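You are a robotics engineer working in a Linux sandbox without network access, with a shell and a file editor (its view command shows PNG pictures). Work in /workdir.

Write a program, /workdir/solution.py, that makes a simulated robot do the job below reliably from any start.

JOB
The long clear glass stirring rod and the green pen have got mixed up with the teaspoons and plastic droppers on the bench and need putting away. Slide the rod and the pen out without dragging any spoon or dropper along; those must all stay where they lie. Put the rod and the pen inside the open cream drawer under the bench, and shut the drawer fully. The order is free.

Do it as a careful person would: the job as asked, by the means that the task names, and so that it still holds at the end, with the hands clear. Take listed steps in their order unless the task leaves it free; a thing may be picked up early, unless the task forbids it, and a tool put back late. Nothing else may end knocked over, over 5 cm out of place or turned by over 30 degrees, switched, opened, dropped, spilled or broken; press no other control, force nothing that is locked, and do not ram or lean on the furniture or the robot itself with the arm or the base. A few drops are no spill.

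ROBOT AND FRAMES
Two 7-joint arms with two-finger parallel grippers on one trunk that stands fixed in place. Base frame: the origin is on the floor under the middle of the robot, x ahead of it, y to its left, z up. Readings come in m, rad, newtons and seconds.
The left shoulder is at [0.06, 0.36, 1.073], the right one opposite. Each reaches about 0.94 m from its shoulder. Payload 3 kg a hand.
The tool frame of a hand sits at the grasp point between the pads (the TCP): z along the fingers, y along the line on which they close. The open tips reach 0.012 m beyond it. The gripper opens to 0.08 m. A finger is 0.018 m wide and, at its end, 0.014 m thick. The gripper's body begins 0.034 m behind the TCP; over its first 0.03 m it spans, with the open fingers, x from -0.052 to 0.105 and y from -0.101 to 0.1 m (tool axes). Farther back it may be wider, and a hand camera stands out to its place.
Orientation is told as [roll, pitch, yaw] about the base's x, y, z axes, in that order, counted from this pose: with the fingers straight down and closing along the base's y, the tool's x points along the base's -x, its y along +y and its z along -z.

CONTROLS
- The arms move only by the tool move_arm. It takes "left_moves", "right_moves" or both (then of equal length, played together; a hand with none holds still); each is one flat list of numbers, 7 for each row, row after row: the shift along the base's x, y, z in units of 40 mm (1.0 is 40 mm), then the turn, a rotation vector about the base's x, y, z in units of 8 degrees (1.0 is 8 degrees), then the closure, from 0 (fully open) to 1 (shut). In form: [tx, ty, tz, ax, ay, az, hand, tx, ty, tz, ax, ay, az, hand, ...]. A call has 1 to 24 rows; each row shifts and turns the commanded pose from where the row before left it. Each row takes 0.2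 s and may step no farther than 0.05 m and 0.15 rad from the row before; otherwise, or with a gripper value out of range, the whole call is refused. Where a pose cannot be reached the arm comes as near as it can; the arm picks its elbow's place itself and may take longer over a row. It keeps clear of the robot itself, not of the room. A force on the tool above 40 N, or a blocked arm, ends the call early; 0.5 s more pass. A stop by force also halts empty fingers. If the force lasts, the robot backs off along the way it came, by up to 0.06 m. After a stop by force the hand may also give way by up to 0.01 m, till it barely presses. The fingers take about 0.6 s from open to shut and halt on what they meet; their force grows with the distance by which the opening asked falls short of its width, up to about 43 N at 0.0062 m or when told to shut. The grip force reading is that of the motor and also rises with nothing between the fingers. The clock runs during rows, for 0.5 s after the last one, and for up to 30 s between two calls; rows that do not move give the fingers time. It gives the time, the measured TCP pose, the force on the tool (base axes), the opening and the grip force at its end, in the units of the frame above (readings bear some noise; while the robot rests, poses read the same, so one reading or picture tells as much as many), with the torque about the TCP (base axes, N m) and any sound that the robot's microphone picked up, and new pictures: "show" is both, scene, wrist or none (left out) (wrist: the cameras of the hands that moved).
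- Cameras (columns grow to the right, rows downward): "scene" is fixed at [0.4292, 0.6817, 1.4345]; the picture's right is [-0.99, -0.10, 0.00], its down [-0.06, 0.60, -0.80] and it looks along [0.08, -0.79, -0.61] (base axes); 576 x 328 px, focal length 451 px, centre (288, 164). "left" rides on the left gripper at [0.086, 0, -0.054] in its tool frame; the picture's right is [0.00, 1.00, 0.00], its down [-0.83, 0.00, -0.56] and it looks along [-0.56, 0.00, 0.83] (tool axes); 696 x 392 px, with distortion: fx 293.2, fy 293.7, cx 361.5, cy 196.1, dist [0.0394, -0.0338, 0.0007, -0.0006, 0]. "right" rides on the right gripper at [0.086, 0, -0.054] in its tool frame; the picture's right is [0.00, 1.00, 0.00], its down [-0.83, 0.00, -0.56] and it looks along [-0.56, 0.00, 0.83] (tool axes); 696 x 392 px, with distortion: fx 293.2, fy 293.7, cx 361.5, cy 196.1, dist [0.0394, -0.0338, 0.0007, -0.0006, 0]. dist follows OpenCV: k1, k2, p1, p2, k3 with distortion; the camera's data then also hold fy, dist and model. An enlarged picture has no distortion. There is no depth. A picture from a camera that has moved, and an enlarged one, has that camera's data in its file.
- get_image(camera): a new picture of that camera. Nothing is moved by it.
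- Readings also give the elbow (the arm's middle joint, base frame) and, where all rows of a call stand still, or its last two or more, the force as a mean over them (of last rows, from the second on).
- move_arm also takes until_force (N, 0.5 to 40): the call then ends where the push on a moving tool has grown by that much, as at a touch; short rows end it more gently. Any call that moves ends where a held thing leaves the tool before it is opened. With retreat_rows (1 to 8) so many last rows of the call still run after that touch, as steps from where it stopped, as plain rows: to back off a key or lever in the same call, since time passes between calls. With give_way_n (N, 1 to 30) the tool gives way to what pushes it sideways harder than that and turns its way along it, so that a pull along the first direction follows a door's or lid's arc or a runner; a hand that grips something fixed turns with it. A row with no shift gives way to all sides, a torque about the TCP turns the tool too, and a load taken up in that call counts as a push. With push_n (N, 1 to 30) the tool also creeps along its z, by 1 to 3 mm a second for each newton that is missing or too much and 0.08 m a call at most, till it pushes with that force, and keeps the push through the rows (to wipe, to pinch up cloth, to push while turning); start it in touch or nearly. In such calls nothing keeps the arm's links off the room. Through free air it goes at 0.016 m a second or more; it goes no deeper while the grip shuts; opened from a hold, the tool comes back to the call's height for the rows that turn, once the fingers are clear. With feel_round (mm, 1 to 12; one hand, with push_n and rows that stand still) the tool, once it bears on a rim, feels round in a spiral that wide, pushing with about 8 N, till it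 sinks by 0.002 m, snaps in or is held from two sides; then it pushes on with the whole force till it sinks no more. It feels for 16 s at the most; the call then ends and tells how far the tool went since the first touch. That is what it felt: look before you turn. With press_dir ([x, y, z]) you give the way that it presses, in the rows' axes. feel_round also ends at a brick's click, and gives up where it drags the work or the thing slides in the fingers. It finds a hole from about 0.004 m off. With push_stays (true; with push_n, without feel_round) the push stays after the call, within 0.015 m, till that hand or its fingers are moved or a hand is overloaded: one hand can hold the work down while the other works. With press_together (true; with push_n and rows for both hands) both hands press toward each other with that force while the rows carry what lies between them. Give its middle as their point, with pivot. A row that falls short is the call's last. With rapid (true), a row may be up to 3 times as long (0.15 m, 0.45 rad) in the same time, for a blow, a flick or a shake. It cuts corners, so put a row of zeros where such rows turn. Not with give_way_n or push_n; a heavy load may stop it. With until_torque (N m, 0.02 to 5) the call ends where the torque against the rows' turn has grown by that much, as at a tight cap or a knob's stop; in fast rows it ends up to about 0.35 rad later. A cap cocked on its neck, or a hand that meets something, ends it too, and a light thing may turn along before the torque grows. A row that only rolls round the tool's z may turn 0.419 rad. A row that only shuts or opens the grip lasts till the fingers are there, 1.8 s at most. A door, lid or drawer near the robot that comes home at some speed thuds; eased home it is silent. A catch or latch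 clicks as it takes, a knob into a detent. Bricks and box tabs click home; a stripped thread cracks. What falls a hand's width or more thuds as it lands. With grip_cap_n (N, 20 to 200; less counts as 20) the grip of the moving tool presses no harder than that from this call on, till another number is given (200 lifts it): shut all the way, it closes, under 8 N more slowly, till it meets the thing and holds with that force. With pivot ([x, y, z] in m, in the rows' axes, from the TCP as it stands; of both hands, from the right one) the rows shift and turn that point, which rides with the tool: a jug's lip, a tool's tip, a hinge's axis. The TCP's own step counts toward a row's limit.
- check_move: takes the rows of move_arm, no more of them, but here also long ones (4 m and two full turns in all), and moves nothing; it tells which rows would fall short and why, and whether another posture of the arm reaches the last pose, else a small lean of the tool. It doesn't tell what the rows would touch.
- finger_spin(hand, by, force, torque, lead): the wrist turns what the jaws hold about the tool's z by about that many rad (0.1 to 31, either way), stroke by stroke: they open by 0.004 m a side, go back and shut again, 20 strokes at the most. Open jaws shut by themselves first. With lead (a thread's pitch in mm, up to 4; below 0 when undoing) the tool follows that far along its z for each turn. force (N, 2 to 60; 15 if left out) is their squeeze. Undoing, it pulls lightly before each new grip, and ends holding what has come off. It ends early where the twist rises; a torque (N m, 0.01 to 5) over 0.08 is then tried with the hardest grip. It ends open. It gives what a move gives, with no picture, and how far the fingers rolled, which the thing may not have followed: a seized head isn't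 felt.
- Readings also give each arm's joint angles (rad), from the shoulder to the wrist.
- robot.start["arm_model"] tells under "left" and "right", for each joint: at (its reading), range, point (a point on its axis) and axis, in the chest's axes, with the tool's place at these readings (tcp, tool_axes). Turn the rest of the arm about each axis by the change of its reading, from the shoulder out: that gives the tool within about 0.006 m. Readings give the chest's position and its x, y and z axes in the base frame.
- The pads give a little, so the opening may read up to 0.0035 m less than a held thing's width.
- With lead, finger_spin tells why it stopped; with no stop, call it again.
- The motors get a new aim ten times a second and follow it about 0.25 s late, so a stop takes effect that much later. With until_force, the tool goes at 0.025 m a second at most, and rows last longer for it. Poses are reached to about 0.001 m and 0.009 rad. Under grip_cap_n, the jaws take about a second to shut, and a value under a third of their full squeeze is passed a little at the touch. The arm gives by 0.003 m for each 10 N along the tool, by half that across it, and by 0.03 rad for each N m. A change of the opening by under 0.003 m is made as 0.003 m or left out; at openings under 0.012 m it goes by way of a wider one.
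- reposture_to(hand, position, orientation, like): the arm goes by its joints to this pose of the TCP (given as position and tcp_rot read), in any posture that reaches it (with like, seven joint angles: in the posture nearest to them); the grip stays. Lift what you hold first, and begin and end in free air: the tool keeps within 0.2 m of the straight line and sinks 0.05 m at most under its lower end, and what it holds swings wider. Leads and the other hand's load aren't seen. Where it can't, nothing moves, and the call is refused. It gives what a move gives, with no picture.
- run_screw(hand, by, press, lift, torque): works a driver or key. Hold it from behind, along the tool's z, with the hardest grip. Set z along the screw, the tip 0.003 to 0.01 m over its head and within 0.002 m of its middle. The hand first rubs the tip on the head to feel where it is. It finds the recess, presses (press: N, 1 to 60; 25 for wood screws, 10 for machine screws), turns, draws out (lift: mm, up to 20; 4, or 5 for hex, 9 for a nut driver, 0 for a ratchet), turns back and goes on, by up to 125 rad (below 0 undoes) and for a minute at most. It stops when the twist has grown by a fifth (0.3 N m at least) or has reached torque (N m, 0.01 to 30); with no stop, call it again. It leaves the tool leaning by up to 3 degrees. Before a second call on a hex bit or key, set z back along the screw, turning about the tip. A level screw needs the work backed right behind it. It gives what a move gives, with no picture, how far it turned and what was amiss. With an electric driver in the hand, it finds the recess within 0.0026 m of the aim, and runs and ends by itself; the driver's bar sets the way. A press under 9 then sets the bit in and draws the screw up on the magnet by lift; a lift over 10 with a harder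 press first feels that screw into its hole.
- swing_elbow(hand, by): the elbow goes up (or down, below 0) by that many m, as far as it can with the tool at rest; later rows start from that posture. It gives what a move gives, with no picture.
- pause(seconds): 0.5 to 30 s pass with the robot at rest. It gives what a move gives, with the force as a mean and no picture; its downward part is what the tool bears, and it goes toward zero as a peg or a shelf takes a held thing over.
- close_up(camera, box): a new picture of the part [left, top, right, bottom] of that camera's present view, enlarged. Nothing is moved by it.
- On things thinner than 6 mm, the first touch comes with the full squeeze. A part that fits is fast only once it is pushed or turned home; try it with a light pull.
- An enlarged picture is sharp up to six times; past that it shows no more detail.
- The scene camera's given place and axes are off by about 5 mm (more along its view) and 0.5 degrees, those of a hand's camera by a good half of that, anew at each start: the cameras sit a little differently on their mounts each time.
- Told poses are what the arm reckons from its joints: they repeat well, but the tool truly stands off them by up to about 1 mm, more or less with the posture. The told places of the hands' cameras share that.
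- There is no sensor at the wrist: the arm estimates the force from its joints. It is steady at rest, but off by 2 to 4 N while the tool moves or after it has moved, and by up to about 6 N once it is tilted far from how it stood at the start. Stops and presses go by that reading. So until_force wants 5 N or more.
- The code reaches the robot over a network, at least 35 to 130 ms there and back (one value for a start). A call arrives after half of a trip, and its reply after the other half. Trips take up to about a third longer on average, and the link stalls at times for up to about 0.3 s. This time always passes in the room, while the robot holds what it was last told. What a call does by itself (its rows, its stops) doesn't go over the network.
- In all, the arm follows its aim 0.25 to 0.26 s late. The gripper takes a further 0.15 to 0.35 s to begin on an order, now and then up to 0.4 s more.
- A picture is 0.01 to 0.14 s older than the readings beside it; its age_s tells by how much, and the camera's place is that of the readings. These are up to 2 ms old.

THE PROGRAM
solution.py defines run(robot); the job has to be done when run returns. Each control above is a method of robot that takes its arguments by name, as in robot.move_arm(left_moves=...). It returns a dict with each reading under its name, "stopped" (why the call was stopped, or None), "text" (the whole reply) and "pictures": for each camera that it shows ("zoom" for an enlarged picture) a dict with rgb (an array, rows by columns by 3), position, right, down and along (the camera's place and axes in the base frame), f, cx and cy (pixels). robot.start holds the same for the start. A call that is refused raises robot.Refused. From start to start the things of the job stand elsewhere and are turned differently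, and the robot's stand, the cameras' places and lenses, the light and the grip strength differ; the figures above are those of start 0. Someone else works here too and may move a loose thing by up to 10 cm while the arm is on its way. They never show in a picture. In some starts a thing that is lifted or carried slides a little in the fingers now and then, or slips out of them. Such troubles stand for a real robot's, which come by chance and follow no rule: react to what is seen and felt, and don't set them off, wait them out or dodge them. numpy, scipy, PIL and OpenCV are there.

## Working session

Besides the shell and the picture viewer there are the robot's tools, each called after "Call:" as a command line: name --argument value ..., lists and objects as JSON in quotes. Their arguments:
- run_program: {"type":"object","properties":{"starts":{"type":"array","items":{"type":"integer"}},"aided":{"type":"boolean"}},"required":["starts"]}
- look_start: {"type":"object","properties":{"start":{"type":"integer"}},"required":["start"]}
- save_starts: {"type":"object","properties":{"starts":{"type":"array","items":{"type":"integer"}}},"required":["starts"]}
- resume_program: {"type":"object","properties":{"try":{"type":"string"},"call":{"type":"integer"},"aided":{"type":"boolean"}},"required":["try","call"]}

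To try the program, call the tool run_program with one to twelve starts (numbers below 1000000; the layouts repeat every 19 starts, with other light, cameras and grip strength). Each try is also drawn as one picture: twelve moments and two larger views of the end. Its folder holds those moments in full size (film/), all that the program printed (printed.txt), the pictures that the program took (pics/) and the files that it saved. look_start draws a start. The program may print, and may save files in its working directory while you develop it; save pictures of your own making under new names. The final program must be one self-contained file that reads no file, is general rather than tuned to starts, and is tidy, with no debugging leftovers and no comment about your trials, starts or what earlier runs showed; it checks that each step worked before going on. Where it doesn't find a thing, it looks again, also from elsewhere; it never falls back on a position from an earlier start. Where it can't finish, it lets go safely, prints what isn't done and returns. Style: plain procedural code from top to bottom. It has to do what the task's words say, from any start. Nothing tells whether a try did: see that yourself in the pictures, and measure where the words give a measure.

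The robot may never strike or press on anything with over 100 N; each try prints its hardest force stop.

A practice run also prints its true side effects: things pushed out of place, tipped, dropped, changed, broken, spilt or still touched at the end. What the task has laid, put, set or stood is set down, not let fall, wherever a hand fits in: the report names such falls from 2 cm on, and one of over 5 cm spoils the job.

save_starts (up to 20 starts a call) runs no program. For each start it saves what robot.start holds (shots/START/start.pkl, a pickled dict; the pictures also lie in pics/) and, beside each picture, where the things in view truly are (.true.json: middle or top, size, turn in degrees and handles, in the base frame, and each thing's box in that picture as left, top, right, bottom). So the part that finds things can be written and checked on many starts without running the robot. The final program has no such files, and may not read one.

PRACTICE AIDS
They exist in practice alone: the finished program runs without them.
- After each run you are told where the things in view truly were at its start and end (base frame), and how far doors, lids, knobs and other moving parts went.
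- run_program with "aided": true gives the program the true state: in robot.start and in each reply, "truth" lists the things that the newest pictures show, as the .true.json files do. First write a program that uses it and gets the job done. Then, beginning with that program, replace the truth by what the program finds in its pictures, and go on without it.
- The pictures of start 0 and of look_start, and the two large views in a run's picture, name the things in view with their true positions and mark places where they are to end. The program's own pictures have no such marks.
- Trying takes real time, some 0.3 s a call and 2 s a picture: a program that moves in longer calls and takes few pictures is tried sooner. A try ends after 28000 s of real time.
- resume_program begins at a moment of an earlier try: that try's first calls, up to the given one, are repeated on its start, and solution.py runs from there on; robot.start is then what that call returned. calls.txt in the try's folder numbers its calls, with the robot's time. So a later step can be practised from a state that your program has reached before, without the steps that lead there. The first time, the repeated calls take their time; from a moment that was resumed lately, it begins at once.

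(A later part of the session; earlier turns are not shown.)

```bash
cd /workdir/dev; cat t_tip.py; cat parts/70_pick.py parts/75_rake.py
```

```text
import lib,sol,pickle,numpy as np,v_clut,glob
from sol import *
from multiprocessing import Pool
def one(f):
    try: fr,me,h,r,tr=pickle.load(open(f,'rb'))
    except Exception: return None
    if 'pen' not in tr or tr['pen'][2]<.79 or r[h+'_position'][2]<.985: return None
    v=bench_view(v_clut.look(f))
    b=find_barrel(v) if v else None
    if b is None: return None
    m,a,l=b;s=(np.array(tr['pen'][:2])-m)@lengthwise(a)
    grid=np.arange(-0.005,0.0051,0.001),np.arange(-0.09,0.0901,0.001)
    e=strip(v,v['excess'],m,a,*grid);seen=strip(v,v['seen'].astype(np.float32),m,a,*grid).mean()
    if l<.07 or seen<.98: return None
    return f,(e if s>0 else e[:,::-1]),l,abs(s)
if __name__=='__main__':
    with Pool() as p: R=[r for r in p.map(one,sorted(glob.glob('../runs/0[12]*/look*.pkl')),4) if r]
    pickle.dump(R,open('tips.pkl','wb'));print(len(R))
# ---------------------------------------------------------------- taking a thing from the bench
# A grasp is a dict: the thing's name, hand, side (the way the hand is turned), pose, opening,
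# middle (where the thing's middle lies along the tool's x) and cost.

def search_bench(job, name):
    """Look over the bench till the thing shows; give it and the clutter round it, or None."""
    def survey(u, v):
        view = bench_view(look(job)) if go_to_look(job, (u, v, *SURVEY)) else None
        return view, find_thing(view, name)

    for u, v in VIEWPOINTS:
        view, thing = survey(u, v)
        if thing and (not thing["whole"] or abs(thing["middle"][1] - v) > 0.13):
            closer = survey(u, thing["middle"][1])
            view, thing = closer if closer[0] is not None else (view, thing)
        if thing:
            return thing, find_clutter(view, name, thing)
    return None


def gap_middle(job):
    """The u midway between the drawer's front and the bench."""
    return (FRONT_U + FRONT_THICK - job["drawer_out"]) / 2


def drawer_pose(job, name, hand, side, middle, z):
    """Where the hand goes down into the drawer."""
    v = 0.7 * side * middle if name == "rod" else 0.06 * (1 if hand == "left" else -1)
    return np.array([gap_middle(job), v, z, side * np.pi / 2, 0])


def rate_grasp(job, name, thing, clutter, hand, side, along, aside):
    """The grasp that far along the thing and that far toward the bench's edge, with its cost."""
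    size, angle = THINGS[name], thing["angle"]
    place = thing["middle"] + along * lengthwise(angle) - aside * crosswise(angle)
    pose = np.array([*place, GRASP_Z, angle + side * np.pi / 2, 0])
    span = size["thick"] + 2 * aside
    gap = least_gap(clutter, place, angle, FINGER_WIDE + 0.002, span + 2 * FINGER_THICK)
    drawn = thing["middle"] - aside / 2 * crosswise(angle)
    if aside:
        gap = min(gap, 2 * least_gap(clutter, drawn, angle, size["length"], aside))
    set_down = drawer_pose(job, name, hand, side, along * side, FLOOR_Z + TIP)
    effort = max(strain(job, hand, pose), strain(job, hand, set_down))
    if gap < 0.002 or effort > 1 or (aside and min(place[0], drawn[0] - aside / 2) < 0.015):
        return None
    room = clearance(job, hand, [changed(pose, z=z) for z in (GRASP_Z, HOVER_Z - 0.02, HOVER_Z)])
    if room < 0.004:
        return None
    cost = ((max(0, 0.02 - room) / 0.008) ** 2 + (max(0, 0.022 - gap) / 0.005) ** 2
            + (along / 0.05) ** 2 + (aside / 0.02) ** 2 + 2 * effort ** 2
            + 0.2 * ((side > 0) == (hand == "left")) + 0.5 * (hand != job["hand"]))
    opening = min(0.08, span + np.clip(gap, 0.006, 0.016))
    return {"name": name, "hand": hand, "side": side, "pose": pose, "opening": opening,
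            "room": room, "gap": gap, "aside": aside, #DEV
            "middle": along * side, "cost": cost}


def rank_grasps(job, name, thing, clutter, hands=HANDS, sides=(-1, 1)):
    """The grasps that keep clear of the furniture and the clutter, the best first."""
    reach = THINGS[name]["grip"]
    choices = itertools.product(hands, sides, np.linspace(-reach, reach, 13),
                                (0, 0.007, 0.014, 0.021, 0.028, 0.032))
    grasps = [rate_grasp(job, name, thing, clutter, *choice) for choice in choices]
    return sorted(filter(None, grasps), key=lambda grasp: grasp["cost"])


def hover_over(job, grasps):
    """Bring an open hand over the best of the grasps that the robot can reach; give it, or None."""
    for grasp in sorted(grasps[:40], key=lambda grasp: grasp["hand"] != grasps[0]["hand"]):
        if send_hand(job, grasp["hand"], [changed(grasp["pose"], z=HOVER_Z), grasp["pose"]], 0.08):
            note("plan", grasp) #DEV
            return grasp
    return None


def lies_within(thing, other, across, along, turn):
    """Whether two sightings differ by less than that."""
    shift = other["middle"] - thing["middle"]
    return (abs(shift @ crosswise(thing["angle"])) < across
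            and abs(shift @ lengthwise(thing["angle"])) < along
            and abs(np.sin(other["angle"] - thing["angle"])) < turn)


def line_up(job, name, thing, clutter, grasp, sure):
    """Set the hand right from close by, till two looks agree on where the thing lies.

    If the place is sure, it stands even where the close look is unclear.
    """
    hand, before = grasp["hand"], None
    for _ in range(5):
        seen = find_thing(bench_view(look(job)), name, thing)
        note("line", name, seen) #DEV
        if seen is None or not lies_within(thing, seen, 0.01, 0.035, 0.1):
            break
        if before and lies_within(before, seen, 0.002, 0.03, 0.025):
            return grasp
        angle = seen["angle"] + np.pi * np.round((thing["angle"] - seen["angle"]) / np.pi)
        unsure = 0 if seen["whole"] else (thing["middle"] - seen["middle"]) @ lengthwise(angle)
        before = seen
        fresh = {"middle": seen["middle"] + unsure * lengthwise(angle), "angle": angle}
        grasps = rank_grasps(job, name, fresh, clutter, [hand], [grasp["side"]])
        if not grasps:
            break
        here = present_pose(job, hand)[:2]
        grasp = min(grasps, key=lambda g: g["cost"] + 40 * np.linalg.norm(g["pose"][:2] - here))
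        travel(job, hand, changed(grasp["pose"], z=HOVER_Z))
    if not sure:
        raise Trouble(f"the {name} no longer lies where it was seen")
    return grasp


def touch_down(job, hand, pose, level):
    """Lower the hand till it touches, and tell how high over the level its tips then are."""
    arrive(job, hand, [changed(pose, z=level + TIP + 0.02)], 0.025)
    move(job, hand, [changed(pose, z=level + TIP - 0.007)], 0.0015, until_force=6)
    note("touch", job["now"]["stopped"], present_pose(job, hand), job["now"][hand + "_ft_force"]) #DEV
    return present_pose(job, hand)[2] - TIP - level


def holds(job, hand, name):
    return -0.0045 < job["now"][hand + "_opening"] - THINGS[name]["thick"] < 0.003


def take_hold(job, name, grasp):
    """Set the fingertips on the bench on both sides of the thing and close them on it."""
    hand = grasp["hand"]
    set_fingers(job, hand, grasp["opening"])
    height = touch_down(job, hand, grasp["pose"], BENCH_Z)
    if abs(height) > 0.003:
        raise Trouble(f"the fingers did not come down on the bench beside the {name}")
    grasp["pose"][2] = BENCH_Z + TIP + height + 0.0008
    arrive(job, hand, [grasp["pose"]])
    set_fingers(job, hand, 0, by=0.006)
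    note("grip", job["now"][hand + "_opening"], job["now"][hand + "_grasp_force"], present_pose(job, hand)) #DEV
    if not holds(job, hand, name):
        raise Trouble(f"the fingers did not close on the {name}")
    half = THINGS[name]["length"] / 2
    job["load"] = np.array([(grasp["middle"] + x, 0, 0.008, 0.005)
                            for x in np.linspace(-half, half, 21)])


def carry(job, hand, name, poses, step):
    """Go through the poses, and check that the thing is still in the fingers."""
    arrive(job, hand, poses, step)
    if not holds(job, hand, name):
        raise Trouble(f"the {name} has slipped out of the fingers")


def slide_out(job, name, grasp, clutter):
    """Slide the thing clear, toward the bench's edge or else lengthwise, and lift it."""
    hand, pose = grasp["hand"], grasp["pose"]
    size, angle = THINGS[name], pose[3] - grasp["side"] * np.pi / 2
    middle = pose[:2] + grasp["middle"] * pose_axes(pose)[:2, 0]
    span = size["thick"] + 2 * FINGER_THICK

    def room(shift):
        gap = min(least_gap(clutter, middle + shift, angle, size["length"], size["thick"]),
                  least_gap(clutter, pose[:2] + shift, angle, FINGER_WIDE, span))
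        lifted = np.array([*pose[:2] + shift, HOVER_Z - 0.01, *pose[3:]])
        to_edge = min(pose[0], middle[0]) + shift[0] - 0.006
        return np.array([gap, clearance(job, hand, [lifted]), to_edge])

    def free_way(direction, most):
        shifts = np.outer(np.arange(0.005, most + 0.001, 0.005), direction)
        free = itertools.takewhile(lambda shift: (room(shift) >= needed).all(), shifts)
        return [np.zeros(2), *free][-1]

    needed = np.minimum(room(np.zeros(2)) - 0.001, 0.012)
    inward = -np.copysign(1, middle[1]) * lengthwise(angle)
    ways = [free_way([-1, 0], 0.15), free_way(inward, 0.025), free_way(-inward, 0.02)]
    shift = ways[0] if ways[0][0] < -0.012 else max(ways, key=np.linalg.norm)
    note("slide", shift, needed) #DEV
    grasp["pose"] = pose + [*shift, 0, 0, 0]
    carry(job, hand, name, [grasp["pose"]], 0.008)
    carry(job, hand, name, [changed(grasp["pose"], z=HOVER_Z - 0.005)], 0.012)


# ---------------------------------------------------------------- drawing a thing nearer
# A stroke is a dict: hand, pose, pull (from there toward the bench's edge) and cost.

def gap_to_tips(clutter, tips, yaw):
    return min(least_gap(clutter, tip, yaw, FINGER_THICK, FINGER_WIDE) for tip in tips)


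def free_pull(name, thing, clutter, lever, tips, yaw):
    """How far the fingertips may draw the thing, whether or not their lever turns it as well."""
    length, thick, angle = THINGS[name]["length"], THINGS[name]["thick"], thing["angle"]
    point, free = thing["middle"] + lever * lengthwise(angle), 0
    needed = min(0.004, least_gap(clutter, thing["middle"], angle, length, thick)) - 0.001
    for pull in np.arange(0, 0.055, 0.01):
        gap = min(least_gap(clutter, point - [pull, 0] - lever * lengthwise(a), a, length, thick)
                  for a in (angle, thing["angle"]))
        to_edge = min(thing["middle"][0], point[0]) - pull
        if gap < needed or to_edge < 0.02 or gap_to_tips(clutter, tips - [pull, 0], yaw) < 0.003:
            break
        free = pull
        angle += 0.01 * np.cos(angle) * lever / (lever ** 2 + length ** 2 / 12)
    return free


def rate_stroke(job, name, thing, clutter, hand, along, finger, yaw, pitch, behind):
    """The stroke of an open hand with one finger behind the thing (1) or on top of it (0)."""
    size, middle, angle = THINGS[name], thing["middle"], thing["angle"]
    footprint = np.abs(crosswise(angle - yaw)) @ [FINGER_WIDE, FINGER_THICK]
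    beside = (size["thick"] + footprint) / 2 + 0.002
    tip = middle + along * lengthwise(angle) + behind * beside * crosswise(angle)
    tips = np.array([tip, tip + finger * (0.08 + FINGER_THICK) * lengthwise(yaw)])
    place = tips.mean(0) + TIP * np.sin(pitch) * crosswise(yaw)
    pose = np.array([*place, GRASP_Z + 0.002, yaw, pitch])
    # The other finger has to miss the thing, unless both meet it alike.
    alone = ((tips[1] - middle) @ crosswise(angle) < -beside
             or abs((tips[1] - middle) @ lengthwise(angle)) > size["length"] / 2 + 0.01)
    if not alone and yaw != angle:
        return None
    lever = along if alone else (tips.mean(0) - middle) @ lengthwise(angle)
    pull = free_pull(name, thing, clutter, lever, tips, yaw)
    effort = strain(job, hand, pose)
    if pull < 0.025 or effort > 1:
        return None
    room = clearance(job, hand, [pose, pose + [0, 0, 0.018, 0, 0]])
    if room < 0.003:
        return None
    gap = gap_to_tips(clutter, tips, yaw)
    cost = ((max(0, 0.012 - room) / 0.006) ** 2 + (max(0, 0.012 - gap) / 0.006) ** 2
            + 3 * (1 - behind) - 30 * pull + (lever / size["length"] / 0.25) ** 2
            + effort ** 2 + 0.5 * (hand != job["hand"]))
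    return {"hand": hand, "pose": pose, "pull": pull, "cost": cost} #FINAL
    return {"hand": hand, "pose": pose, "pull": pull, "cost": cost, "along": along, "room": room, "lever": lever, "behind": behind} #DEV


def rank_strokes(job, name, thing, clutter):
    """The strokes that keep clear of the furniture and the clutter, the best first."""
    half = THINGS[name]["length"] / 2
    nearby = clutter[np.linalg.norm(clutter - thing["middle"], axis=1) < half + 0.11]
    alongs = np.linspace(0.018 - half, half - 0.018, 11)
    yaws = (-0.35, -0.17, 0, 0.17, 0.35, thing["angle"])
    choices = itertools.product(HANDS, alongs, (-1, 1), yaws, (-0.25, -0.4), (1, 0.55, 0.2, -0.15))
    strokes = [rate_stroke(job, name, thing, nearby, *choice) for choice in choices]
    return sorted(filter(None, strokes), key=lambda stroke: stroke["cost"])


def draw_nearer(job, name, thing, clutter):
    """Draw the thing toward the bench's edge with a fingertip; tell whether there was a way to."""
    for stroke in rank_strokes(job, name, thing, clutter)[:40]:
        hand, pose = stroke["hand"], stroke["pose"]
        front = pose + [-stroke["pull"], 0, 0.018, 0, 0]
        if send_hand(job, hand, [changed(front, z=HOVER_Z), front, pose], 0.08):
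            note("stroke", stroke) #DEV
            arrive(job, hand, [front])
            if touch_down(job, hand, pose, BENCH_Z) > 0.017:
                raise Trouble(f"the finger did not come down by the {name}")
            end = changed(present_pose(job, hand), u=front[0])
            move(job, hand, [end], 0.0025, push_n=7, press_dir=[0, 0, -1])
            move(job, hand, [front, changed(front, z=HOVER_Z)], 0.01)
            job["aim"][hand] = told_pose(job["now"], hand)
            return True
    return False
```

```bash
cd /workdir/dev; cat parts/10_head.py parts/20_camera.py parts/30_bench.py parts/50_room.py parts/60_move.py
```

```text
"""Put the glass stirring rod and the green pen into the drawer and shut it.

Places are reckoned in the bench frame, which is found in the pictures: its
origin is on the floor under the bench's front edge, at the drawer's middle;
u runs into the bench, v to the left along the edge and z up.
"""
import itertools

import cv2
import numpy as np
from scipy.ndimage import binary_erosion, distance_transform_edt
from scipy.optimize import least_squares, minimize
from scipy.spatial.transform import Rotation

HANDS = ("left", "right")
# A thing is gripped no farther than "grip" from its middle.
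THINGS = {"pen": {"length": 0.142, "thick": 0.011, "grip": 0.04},
          "rod": {"length": 0.25, "thick": 0.007, "grip": 0.08}}

# The furniture, as boxes (u0, u1, v0, v1, z0, z1) in the bench frame.
BENCH_Z = 0.80
BENCH_TOP = (0.0, 0.75, -2.0, 2.0, 0.775, BENCH_Z)
ON_BENCH = [
    (0.16, 0.60, 0.06, 0.367, 0.81, 1.24),      # grey instrument
    (0.17, 0.60, 0.41, 0.80, 0.81, 1.29),       # cream instrument
    (0.13, 0.16, -0.22, -0.188, 0.80, 1.33),    # shelf posts
    (0.13, 0.16, 0.87, 0.90, 0.80, 1.33),
    (0.03, 0.09, -0.348, -0.288, 0.80, 1.16),   # leg of the stand
]
OVER_BENCH = [
    (0.132, 0.16, 0.083, 0.113, 0.845, 0.875),  # flow dial
    (0.134, 0.16, 0.208, 0.292, 0.874, 0.98),   # tube loops
    (0.14, 0.17, 0.55, 0.69, 0.874, 1.05),
    (0.125, 0.16, 0.29, 0.37, 1.07, 1.16),      # gauge
    (0.11, 0.70, -0.23, 0.91, 1.32, 2.0),       # shelf
    (0.02, 0.70, -1.2, -0.288, 0.80, 2.0),      # stand
]
UNDER_BENCH = (0.02, 0.70, -2.0, 2.0, 0.733, 0.775)

# The drawer. u is told for the shut drawer, whose front has its face at FRONT_U.
FRONT_U, FRONT_THICK, FRONT_TOP, FRONT_HALF = 0.03, 0.019, 0.722, 0.245
INSIDE_U, INSIDE_HALF, FLOOR_Z, WALL_TOP = 0.058, 0.21, 0.5825, 0.694
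STOCK_U = 0.33                                  # the boxes at its back begin here
HANDLE_U, HANDLE_Z, HANDLE_RADIUS = -0.003, 0.662, 0.005

# The robot, in its base frame and in the tool frame.
PLATE = (-0.20, 0.18, -0.49, 0.49, 0.69, 0.74)
SHOULDER = {"left": np.array([0.06, 0.36, 1.073]), "right": np.array([0.06, -0.36, 1.073])}
UPPER_ARM, FOREARM = 0.327, 0.393
FINGERS_DOWN = np.diag([-1.0, 1.0, -1.0])
TIP, FINGER_WIDE, FINGER_THICK = 0.012, 0.018, 0.014
PAD_CORNER = np.array([0.009, 0.0091, -0.0048])  # y counted from the pad's face
NO_LOAD = np.zeros((0, 4))

GRIP = 25                                       # N
HOVER_Z = BENCH_Z + 0.05
GRASP_Z = BENCH_Z + TIP + 0.001
ROOMY, AJAR, SHUT = 0.31, 0.105, 0.0045         # how far the drawer stands out
SURE_FIT = 0.45                                 # the least match of bench and pictures
TIGHT = 8                                       # from this cost on, a grasp is a last resort
SURVEY = (1.0, 0, -0.12)                        # height, yaw and pitch to look over the bench
VIEWPOINTS = [(-0.03, 0.13), (-0.03, 0.38), (-0.03, -0.08), (-0.1, 0.25), (-0.1, 0.02),
              (-0.03, 0.6), (-0.03, -0.2)]
DRAWER_VIEWPOINTS = [(-0.2, 0.05), (-0.15, -0.05), (-0.26, 0.0)]


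class Trouble(Exception):
    """A step could not be done."""


# ---------------------------------------------------------------- geometry

def turn_z(angle):
    return Rotation.from_euler("z", angle).as_matrix()


def project(picture, points):
    """Pixels of points, and whether they lie in the picture."""
    offset = np.asarray(points, float) - picture["position"]
    depth = offset @ picture["along"]
    x = offset @ picture["right"] / np.maximum(depth, 1e-3)
    y = offset @ picture["down"] / np.maximum(depth, 1e-3)
    r2 = np.minimum(x * x + y * y, 3.0)
    k1, k2, p1, p2, k3 = picture["dist"]
    gain = 1 + r2 * (k1 + r2 * (k2 + r2 * k3))
    column = picture["cx"] + picture["f"] * (x * gain + 2 * p1 * x * y + p2 * (r2 + 2 * x * x))
    row = picture["cy"] + picture["fy"] * (y * gain + p1 * (r2 + 2 * y * y) + 2 * p2 * x * y)
    height, width = picture["rgb"].shape[:2]
    seen = (depth > 0.01) & (r2 < 2.2)
    seen &= (column > 2) & (column < width - 2) & (row > 2) & (row < height - 2)
    return np.stack([column, row], -1), seen


def sample(image, pixels):
    """The image's values at pixels, which come as a 2-D array of (column, row)."""
    pixels = (pixels - 0.5).astype(np.float32)
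    return cv2.remap(image, pixels[..., 0], pixels[..., 1], cv2.INTER_LINEAR,
                     borderMode=cv2.BORDER_REPLICATE)


def hidden(picture, points, boxes, grow=0.0):
    """Whether one of the boxes stands between the camera and each point."""
    way = points - picture["position"]
    inverse = 1 / np.where(np.abs(way) < 1e-9, 1e-9, way)
    blocked = np.zeros(points.shape[:-1], bool)
    for box in boxes:
        low = (np.array(box[0::2]) - grow - picture["position"]) * inverse
        high = (np.array(box[1::2]) + grow - picture["position"]) * inverse
        enter = np.minimum(low, high).max(-1)
        leave = np.maximum(low, high).min(-1)
        blocked |= (enter < leave) & (leave > 0) & (enter < 1)
    return blocked


# ---------------------------------------------------------------- cameras

def told_pose(reply, hand):
    """The tool's place and axes in the base frame."""
    axes = Rotation.from_euler("xyz", reply[hand + "_tcp_rot"]).as_matrix() @ FINGERS_DOWN
    return np.array(reply[hand + "_position"]), axes


def read_picture(reply, hand, mount_error):
    """A hand's picture in the base frame, with the part that the fingers leave free."""
    picture = dict(reply["pictures"][hand])
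    place, axes = told_pose(reply, hand)
    picture["position"] = picture["position"] + axes @ mount_error
    picture.setdefault("fy", picture["f"])
    picture.setdefault("dist", np.zeros(5))
    picture["log"] = np.log(picture["rgb"].astype(np.float32).mean(2) + 15)
    covered = np.zeros(picture["log"].shape, np.uint8)
    outline = [(-0.002, 0.013), (0.016, 0.013), (0.017, -0.005), (0.029, -0.02),
               (0.03, -0.034), (-0.002, -0.034)]
    for side in (-1, 1):
        finger = [(x, side * (reply[hand + "_opening"] / 2 + y), z)
                  for x in (-0.012, 0.012) for y, z in outline]
        pixels = project(picture, place + np.array(finger) @ axes.T)[0]
        cv2.fillConvexPoly(covered, cv2.convexHull(pixels.astype(np.int32)), 1)
    picture["free"] = (1 - covered).astype(np.float32)
    return picture


def camera_mount_error(reply, hand):
    """How far the camera sits off its told place (tool axes), by the pads' corners."""
    picture = read_picture(reply, hand, np.zeros(3))
    place, axes = told_pose(reply, hand)
    straight, slanted = np.zeros((2, 141, 141), np.float32)
    cv2.line(straight, (70, 12), (70, 66), 1 / 55)
    cv2.line(slanted, (66, 74), (40, 100), 1 / 27)
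    outward, back = np.meshgrid(*[np.arange(-140, 141) * 0.0002] * 2)
    expected, found = [], []
    for side in (-1, 1):
        corner = (PAD_CORNER + [0, reply[hand + "_opening"] / 2, 0]) * [1, side, 1]
        patch = corner + np.stack([0 * back, side * outward, -back], -1)
        pixels = project(picture, place + patch @ axes.T)[0]
        down, across = np.gradient(cv2.GaussianBlur(sample(picture["log"], pixels), (0, 0), 2))
        fit = (np.maximum(cv2.matchTemplate(across, straight, cv2.TM_CCORR), 0)
               * np.maximum(cv2.matchTemplate(across + down, slanted, cv2.TM_CCORR), 0))
        row, column = np.unravel_index(fit.argmax(), fit.shape)
        expected.append(place + axes @ corner)
        found.append(pixels[row + 70, column + 70])
    fit = least_squares(lambda e: (project(picture, expected - axes @ e)[0] - found).ravel(),
                        np.zeros(3), x_scale=0.001)
    trusted = np.abs(fit.fun).max() < 3 and np.linalg.norm(fit.x) < 0.016
    return fit.x if trusted else np.zeros(3)


def in_frame(picture, frame):
    """The same picture with its camera told in the frame (x, y, yaw)."""
    axes = turn_z(frame[2])
    moved = {key: picture[key] @ axes for key in ("right", "down", "along")}
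    moved["position"] = (picture["position"] - [frame[0], frame[1], 0]) @ axes
    return {**picture, **moved}


def look_up(picture, image, points):
    """The image's values at points in space, and whether they are in free view."""
    pixels, seen = project(picture, points)
    return sample(image, pixels), seen & (sample(picture["free"], pixels) > 0.99)


def level_grid(us, vs, z):
    u, v = np.meshgrid(us, vs, indexing="ij")
    return np.stack([u, v, np.full_like(u, z)], -1)


# ---------------------------------------------------------------- finding the furniture

def find_bench_edge(pictures):
    """A frame on the line where the dark bench top begins."""
    best = (-np.inf, None)
    us, vs = np.arange(0.2, 1.0, 0.004), np.arange(-0.9, 0.9, 0.02)
    for yaw in np.radians(np.arange(-70, 70.1, 1.0)):
        score = np.zeros(len(us) - 6)
        for picture in pictures:
            turned = in_frame(picture, (0, 0, yaw))
            light, seen = look_up(turned, picture["log"], level_grid(us, vs, BENCH_TOP[4]))
            step = np.clip(light[:-6] - light[6:], -0.8, 0.8) + np.clip(
                light[2:-4] - light[4:-2], -0.8, 0.8)
            score += (step * (seen[:-6] & seen[6:])).sum(1)
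        if score.max() > best[0]:
            u = us[score.argmax() + 3]
            best = (score.max(), np.array([u * np.cos(yaw), u * np.sin(yaw), yaw]))
    return best[1]


def slide_frame(frame, v):
    return frame + [-v * np.sin(frame[2]), v * np.cos(frame[2]), 0]


def outline_match(pictures, frame):
    """How well the light furniture and the dark bench top lie where the frame puts them."""
    grid = level_grid(np.arange(0.02, 0.4, 0.012), np.arange(-0.3, 0.85, 0.008), BENCH_Z)
    lights, covers = [], []
    for picture in pictures:
        picture = in_frame(picture, frame)
        light, seen = look_up(picture, picture["log"], grid)
        if seen.sum() > 50:
            lights.append(light[seen] - np.percentile(light[seen], 20))
            covers.append(hidden(picture, grid[seen], ON_BENCH))
    if not lights or np.concatenate(covers).std() < 0.2:
        return 0.0
    return np.corrcoef(np.minimum(np.concatenate(lights), 0.8), np.concatenate(covers))[0, 1]


def edge_contrast(picture, image, points, to_light):
    """The summed step in brightness across edge points, toward their light side."""
    blocked = hidden(picture, points, ON_BENCH + [BENCH_TOP], grow=-0.003)
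    light, seen = look_up(picture, image, np.stack([points + to_light, points - to_light]))
    return ((light[0] - light[1]) * (seen.all(0) & ~blocked)).sum()


def refine_frame(pictures, frame):
    """Fit the frame to the bench's edge and to the outlines of what stands on it."""
    along, up = np.arange(-0.5, 0.8, 0.01), np.arange(0.82, 0.95, 0.004)
    edges = [((0.004, v, 0.775), (-1, 0, -1)) for v in along]
    edges += [((0.16, v, 0.81), (1, 0, 1)) for v in along if 0.07 < v < 0.36]
    edges += [((0.17, v, 0.81), (1, 0, 1)) for v in along if 0.42 < v < 0.79]
    for u, v, side in ((0.163, 0.061, 1), (0.163, 0.366, -1), (0.172, 0.411, 1),
                       (0.131, -0.22, 1), (0.159, -0.189, -1)):
        edges += [((u, v, z), (0, side, 0)) for z in up]
    points, to_light = np.array(edges).transpose(1, 0, 2)
    for blur, reach in ((3.0, 0.004), (1.0, 0.001)):
        images = [cv2.GaussianBlur(picture["log"], (0, 0), blur) for picture in pictures]

        def misfit(trial):
            return -sum(edge_contrast(in_frame(picture, trial), image, points, to_light * reach)
                        for picture, image in zip(pictures, images))

        simplex = frame + np.vstack([np.zeros(3), np.diag([1, 1, 2]) * 2 * reach])
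        frame = minimize(misfit, frame, method="Nelder-Mead",
                         options={"initial_simplex": simplex, "xatol": 1e-4, "fatol": 0.1}).x
    return frame


def fit_bench(pictures):
    """The bench frame (x, y, yaw) that the pictures show, and how well it fits (0 to 1)."""
    edge = find_bench_edge(pictures)
    frames = [slide_frame(edge, v) for v in np.arange(-0.7, 0.7, 0.008)]
    frame = refine_frame(pictures, max(frames, key=lambda f: outline_match(pictures, f)))
    return frame, outline_match(pictures, frame)


def find_drawer(picture):
    """How far the drawer stands out, by its dark handle and the light top of its front."""
    outs = np.arange(-0.02, 0.42, 0.001)

    def light(u, vs, z):
        grid = level_grid(u - outs, vs, z)
        values, seen = look_up(picture, picture["log"], grid)
        return np.where(seen & ~hidden(picture, grid, [BENCH_TOP, UNDER_BENCH]), values, np.nan)

    def dark_bar(vs):
        beside = np.minimum(*[light(HANDLE_U + off, vs, HANDLE_Z) for off in (-0.012, 0.012)])
        bar = sum(light(HANDLE_U + off, vs, HANDLE_Z) for off in (-0.003, 0, 0.003)) / 3
        return np.nan_to_num(beside - bar).clip(0, 1).mean(1)

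    vs = np.arange(-0.2, 0.2, 0.005)
    rim = [light(FRONT_U + FRONT_THICK + off, vs, FRONT_TOP) for off in (-0.004, 0.004)]
    score = (dark_bar(vs[np.abs(vs) < 0.05]) - dark_bar(vs[np.abs(vs) > 0.1])
             + np.nan_to_num(rim[0] - rim[1]).clip(-0.2, 0.2).mean(1))
    note("drawer", outs[score.argmax()].round(3), score.max().round(2), score[np.abs(outs - outs[score.argmax()]) > 0.02].max().round(2)) #DEV
    return outs[score.argmax()] if score.max() > 0.3 else None


# ---------------------------------------------------------------- room for the arm
# A pose is (u, v, z, yaw, pitch). At yaw 0 the fingers close along the bench's edge
# and the camera faces the bench; below pitch 0 the fingers point toward the bench.

def pose_axes(pose):
    return Rotation.from_euler("yz", [pose[4], pose[3]]).as_matrix() @ FINGERS_DOWN


def to_base(job, points):
    return points @ turn_z(job["frame"][2]).T + [*job["frame"][:2], 0]


def to_bench(job, points):
    return (points - [*job["frame"][:2], 0]) @ turn_z(job["frame"][2])


def changed(pose, **parts):
    pose = np.array(pose, float)
    for name, value in parts.items():
        pose[("u", "v", "z", "yaw", "pitch").index(name)] = value
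    return pose


def subdivide(poses, step, turn):
    """The poses after the first, with more between them so that no step is too long."""
    fine = []
    for a, b in zip(poses, poses[1:]):
        count = max(np.linalg.norm(b[:3] - a[:3]) / step, np.linalg.norm(b[3:] - a[3:]) / turn)
        fine += list(np.linspace(a, b, max(1, int(np.ceil(count))) + 1)[1:])
    return fine


def box_balls(box, radius, spacing):
    """Balls (x, y, z, radius) that line a box from inside."""
    ticks = [np.linspace(a + radius, b - radius, 2 + int((b - a - 2 * radius) / spacing))
             for a, b in zip(box[0::2], box[1::2])]
    points = np.stack(np.meshgrid(*ticks), -1).reshape(-1, 3)
    outer = ((points == points.min(0)) | (points == points.max(0))).any(1)
    return np.c_[points[outer], np.full(outer.sum(), radius)]


HAND_BALLS = np.vstack([
    box_balls((-0.032, 0.032, -0.101, 0.101, -0.10, -0.034), 0.008, 0.018),  # body
    box_balls((-0.052, -0.03, -0.02, 0.02, -0.075, -0.034), 0.004, 0.018),   # its back
    box_balls((0.065, 0.112, -0.023, 0.023, -0.088, -0.036), 0.008, 0.018),  # camera
    box_balls((-0.035, 0.035, -0.088, 0.088, -0.16, -0.10), 0.02, 0.025),    # flange
    [(0, 0, z, 0.048) for z in np.arange(-0.25, -0.11, 0.02)],               # wrist
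])


def wrist_place(job, hand, pose):
    """The point where the forearm ends, and the shoulder, in the bench frame."""
    shoulder, pointing = to_bench(job, SHOULDER[hand]), pose_axes(pose)[:, 2]
    top = pose[:3] - 0.207 * pointing
    back = shoulder + [0, 0, 0.3] - top
    back -= (back @ pointing) * pointing
    return top + 0.088 * back / np.linalg.norm(back), shoulder


def strain(job, hand, pose):
    """0 for an easy pose; 1 and more where the arm or its wrist nears a limit."""
    wrist, shoulder = wrist_place(job, hand, pose)
    way = wrist - shoulder
    stretch, heading = np.linalg.norm(way), np.arctan2(way[1], way[0])
    roll = (pose[3] - heading) * (1 if hand == "left" else -1)
    at_wrist = (stretch ** 2 + FOREARM ** 2 - UPPER_ARM ** 2) / (2 * stretch * FOREARM)
    slope = np.arcsin(-way[2] / stretch) + np.arccos(np.clip(at_wrist, -1, 1))
    bend = 1.36 - slope + pose[4] * np.cos(pose[3] - heading)
    return max(0, (stretch - 0.62) / 0.085, (0.33 - stretch) / 0.08,
               (roll - 1.4) / 0.5, (-3.0 - roll) / 0.5, (-0.15 - bend) / 0.4)


def drawer_boxes(out):
    """The parts of the drawer when it stands out by that much."""
    front = FRONT_U - out
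    return [(front, front + FRONT_THICK, -FRONT_HALF, FRONT_HALF, 0.55, FRONT_TOP),
            (front, INSIDE_U - out, -INSIDE_HALF, INSIDE_HALF, 0.55, WALL_TOP),
            (front, 0.5, INSIDE_HALF, INSIDE_HALF + 0.014, 0.55, WALL_TOP),
            (front, 0.5, -INSIDE_HALF - 0.014, -INSIDE_HALF, 0.55, WALL_TOP),
            (STOCK_U - out, 0.5, -INSIDE_HALF, INSIDE_HALF, 0.55, 0.645)]


def gap_to_boxes(balls, boxes):
    boxes = np.array(boxes)
    outside = np.maximum(boxes[:, 0::2] - balls[:, None, :3], balls[:, None, :3] - boxes[:, 1::2])
    distance = np.linalg.norm(np.maximum(outside, 0), axis=2) + np.minimum(outside.max(2), 0)
    return (distance.min(1) - balls[:, 3]).min()


def clearance(job, hand, poses, out=None):
    """The least gap between the furniture and the forearm, the hand or its load at these poses."""
    boxes = ON_BENCH + OVER_BENCH + [BENCH_TOP, UNDER_BENCH]
    boxes = boxes + drawer_boxes(job["drawer_out"] if out is None else out)
    carried = np.vstack([HAND_BALLS, job["load"]])
    least = np.inf
    for pose in poses:
        wrist, shoulder = wrist_place(job, hand, pose)
        forearm = shoulder + [0, 0, 0.3] - wrist
        forearm /= np.linalg.norm(forearm)
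        inward = np.cross([0, 0, 1], forearm) * (1 if hand == "left" else -1)
        arm = [(*(wrist + along * forearm + aside * inward), 0.057)
               for along in (0, 0.08, 0.16) for aside in (0, 0.07)]
        tool = np.c_[pose[:3] + carried[:, :3] @ pose_axes(pose).T, carried[:, 3]]
        balls = np.vstack([tool, arm])
        in_base = np.c_[to_base(job, balls[:, :3]), balls[:, 3]]
        least = min(least, gap_to_boxes(balls, boxes), gap_to_boxes(in_base, [PLATE]))
    return least


# ---------------------------------------------------------------- moving

def bench_pose(job, hand, place, axes):
    """A tool's pose in the bench frame, with its yaw counted the way the wrist has turned."""
    axes = turn_z(job["frame"][2]).T @ axes
    yaw = np.arctan2(-axes[0, 1], axes[1, 1])
    yaw += 2 * np.pi * np.round((job["yaw"][hand] - yaw) / (2 * np.pi))
    return np.array([*to_bench(job, place), yaw, np.arctan2(axes[2, 0], -axes[2, 2])])


def present_pose(job, hand):
    return bench_pose(job, hand, *told_pose(job["now"], hand))


def aimed_pose(job, hand):
    return bench_pose(job, hand, *job["aim"][hand])


def base_pose(job, pose):
    return to_base(job, pose[:3]), turn_z(job["frame"][2]) @ pose_axes(pose)


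def rows_for(job, hand, poses):
    """One row for each pose, counted from the pose that the hand was last told."""
    place, axes = job["aim"][hand]
    rows = []
    for next_place, next_axes in (base_pose(job, pose) for pose in poses):
        turn = Rotation.from_matrix(next_axes @ axes.T).as_rotvec(degrees=True)
        rows.append([*(next_place - place) / 0.04, *turn / 8, closure(job["opening"][hand])])
        place, axes = next_place, next_axes
    return np.array(rows)


def closure(opening):
    return np.clip(1 - opening / 0.08, 0, 1)


def play(job, hand, rows, **options):
    """Run the rows, in as many calls as it takes; tell why they were stopped, if so."""
    for first in range(0, len(rows), 24):
        flat = rows[first:first + 24].ravel().tolist()
        job["now"] = job["robot"].move_arm(**{hand + "_moves": flat}, **options)
        job["yaw"][hand] = present_pose(job, hand)[3]
        if job["now"]["stopped"]:
            job["aim"][hand] = told_pose(job["now"], hand)
            return job["now"]["stopped"]
    return None


def move(job, hand, poses, step=0.04, **options):
    """Go through the poses; tell why the move was stopped, if so."""
    fine = subdivide([aimed_pose(job, hand), *poses], step, 0.12)
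    rows = rows_for(job, hand, fine + fine[-1:])
    job["aim"][hand] = base_pose(job, fine[-1])
    return play(job, hand, rows, **options)


def arrive(job, hand, poses, step=0.04):
    """Go through the poses in free air, and check that the hand got there."""
    for way, leeway in ((poses, 0.004), (poses[-1:], 0.008)):
        stopped = move(job, hand, way, step)
        miss = present_pose(job, hand) - poses[-1]
        if stopped or np.linalg.norm(miss[:3]) > 0.004 or np.abs(miss[3:]).max() > 0.025: note("MISS", stopped, miss, present_pose(job, hand), job["now"][hand + "_joint angles"], job["now"][hand + "_opening"], [l for l in job["now"]["text"].split("\n") if not l.startswith(("left", "right", "chest", "time"))]) #DEV
        if not stopped and np.linalg.norm(miss[:3]) < leeway and np.abs(miss[3:]).max() < 0.05:
            return
        job["aim"][hand] = told_pose(job["now"], hand)
        if stopped or np.linalg.norm(miss[:3]) > 0.025:
            break
    raise Trouble(f"the {hand} hand did not get where it was sent ({stopped or 'out of reach'})")


def set_fingers(job, hand, opening, by=0.08):
    """Open or shut the fingers; they close by no more than that much for each row."""
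    widths = np.arange(job["now"][hand + "_opening"] - by, max(opening, 0.015), -by)
    rows = np.zeros((len(widths) + 4, 7))
    rows[:, 6] = closure(np.r_[widths, [opening] * 4])
    job["opening"][hand] = opening
    play(job, hand, rows, grip_cap_n=GRIP)


def in_reach(job, hand, poses):
    """Whether the robot says that the hand can go through the poses."""
    rows = rows_for(job, hand, subdivide([aimed_pose(job, hand), *poses], 1.0, 1.5))
    reply = job["robot"].check_move(**{hand + "_moves": rows.ravel().tolist()})
    return "fall short" not in reply["text"]


def route(job, hand, start, goal):
    """Poses that lead from start to goal clear of the furniture, or None."""
    def way_out(pose, height):
        raised = changed(pose, z=max(pose[2], BENCH_Z + 0.04))
        back = changed(raised, u=min(pose[0], -0.03))
        return [raised, back, changed(back, z=max(raised[2], height), pitch=0)]

    needed = min(0.02, clearance(job, hand, [start, goal]) - 0.002)
    ways = [[goal]] if min(start[2], goal[2]) > BENCH_Z + 0.035 else []
    ways += [way_out(start, height) + way_out(goal, height)[::-1] + [goal]
             for height in (0.87, 0.95)]
    for way in ways:
        if clearance(job, hand, subdivide([start, *way], 0.015, 0.12)) >= needed:
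            return way
    return None


def travel(job, hand, goal):
    way = route(job, hand, present_pose(job, hand), goal)
    if way is None:
        raise Trouble(f"the {hand} hand has no clear way")
    arrive(job, hand, way)


def withdraw(job, hand):
    """Bring the hand up into free air, backing out from under the bench if need be."""
    start = present_pose(job, hand)
    lifted = start + [0, 0, 0.01, 0, 0]
    backs = (0, 0.03, 0.06, 0.1) if start[2] < BENCH_Z else (0,)
    shifted = [changed(lifted, u=start[0] - back) for back in backs]
    ways = [[pose, changed(pose, z=max(pose[2], HOVER_Z))] for pose in shifted]
    way = max(ways, key=lambda way: min(0.012, clearance(job, hand, subdivide(way, 0.02, 1))))
    move(job, hand, [lifted, *way], 0.02)


def park(job, hand):
    """Bring the hand to rest beside the robot, clear of the work."""
    place = to_bench(job, SHOULDER[hand] * [0, 1.25, 0] + [0.33, 0, 1.05])
    goal = np.array([*place, -job["frame"][2], 0])
    if np.linalg.norm(present_pose(job, hand) - goal) > 0.03:
        travel(job, hand, goal)


def send_hand(job, hand, poses, opening):
    """Bring the hand to the first pose if it can go through them all; tell whether it can."""
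    way = route(job, hand, present_pose(job, hand), poses[0])
    if way is None or max(strain(job, hand, pose) for pose in poses) > 1:
        return False
    park(job, HANDS[1 - HANDS.index(hand)])
    if not in_reach(job, hand, [*way, *poses[1:]]):
        return False
    job["hand"], job["opening"][hand] = hand, opening
    arrive(job, hand, way)
    return True


def send_handiest(job, poses, opening):
    """Send the hand that has the least trouble with the poses; tell whether one can go."""
    def trouble(hand):
        return max(strain(job, hand, pose) for pose in poses) + 0.4 * (hand != job["hand"])

    return any(send_hand(job, hand, poses, opening) for hand in sorted(HANDS, key=trouble))


def take_picture(job, hand):
    """A new picture of the hand's camera, in the base frame."""
    reply = {**job["now"], "pictures": job["robot"].get_image(camera=hand)["pictures"]} #FINAL
    got = job["robot"].get_image(camera=hand); reply = {**job["now"], "pictures": got["pictures"]}; record(job, hand, reply, got) #DEV
    return read_picture(reply, hand, job["mount_error"][hand])


def look(job):
    """A new picture of the working hand's camera, in the bench frame."""
    return in_frame(take_picture(job, job["hand"]), job["frame"])


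def go_to_look(job, pose):
    """Bring an open hand to that pose; tell whether one gets there."""
    pose = np.array(pose, float)
    return clearance(job, job["hand"], [pose]) > 0.015 and send_handiest(job, [pose], 0.08)


def locate_bench(job):
    """Find the bench frame, from farther back if need be, and refine it from close by."""
    pictures = [read_picture(job["now"], hand, job["mount_error"][hand]) for hand in HANDS]
    job["frame"], quality = fit_bench(pictures)
    for _ in range(2):
        if quality < SURE_FIT:
            back = [-1, 0, 0.5, 0, 0, 0, 0] * 2
            job["now"] = job["robot"].move_arm(left_moves=back, right_moves=back)
            pictures = [take_picture(job, hand) for hand in HANDS]
            job["frame"], quality = fit_bench(pictures)
    note("frame", job["frame"], quality) #DEV
    if quality < SURE_FIT:
        raise Trouble("the bench is not to be seen")
    job["aim"] = {hand: told_pose(job["now"], hand) for hand in HANDS}
    job["yaw"] = {hand: -job["frame"][2] for hand in HANDS}
    if go_to_look(job, (*VIEWPOINTS[0], *SURVEY)):
        job["frame"] = refine_frame([*pictures, take_picture(job, job["hand"])], job["frame"])
    note("frame", job["frame"]) #DEV
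```

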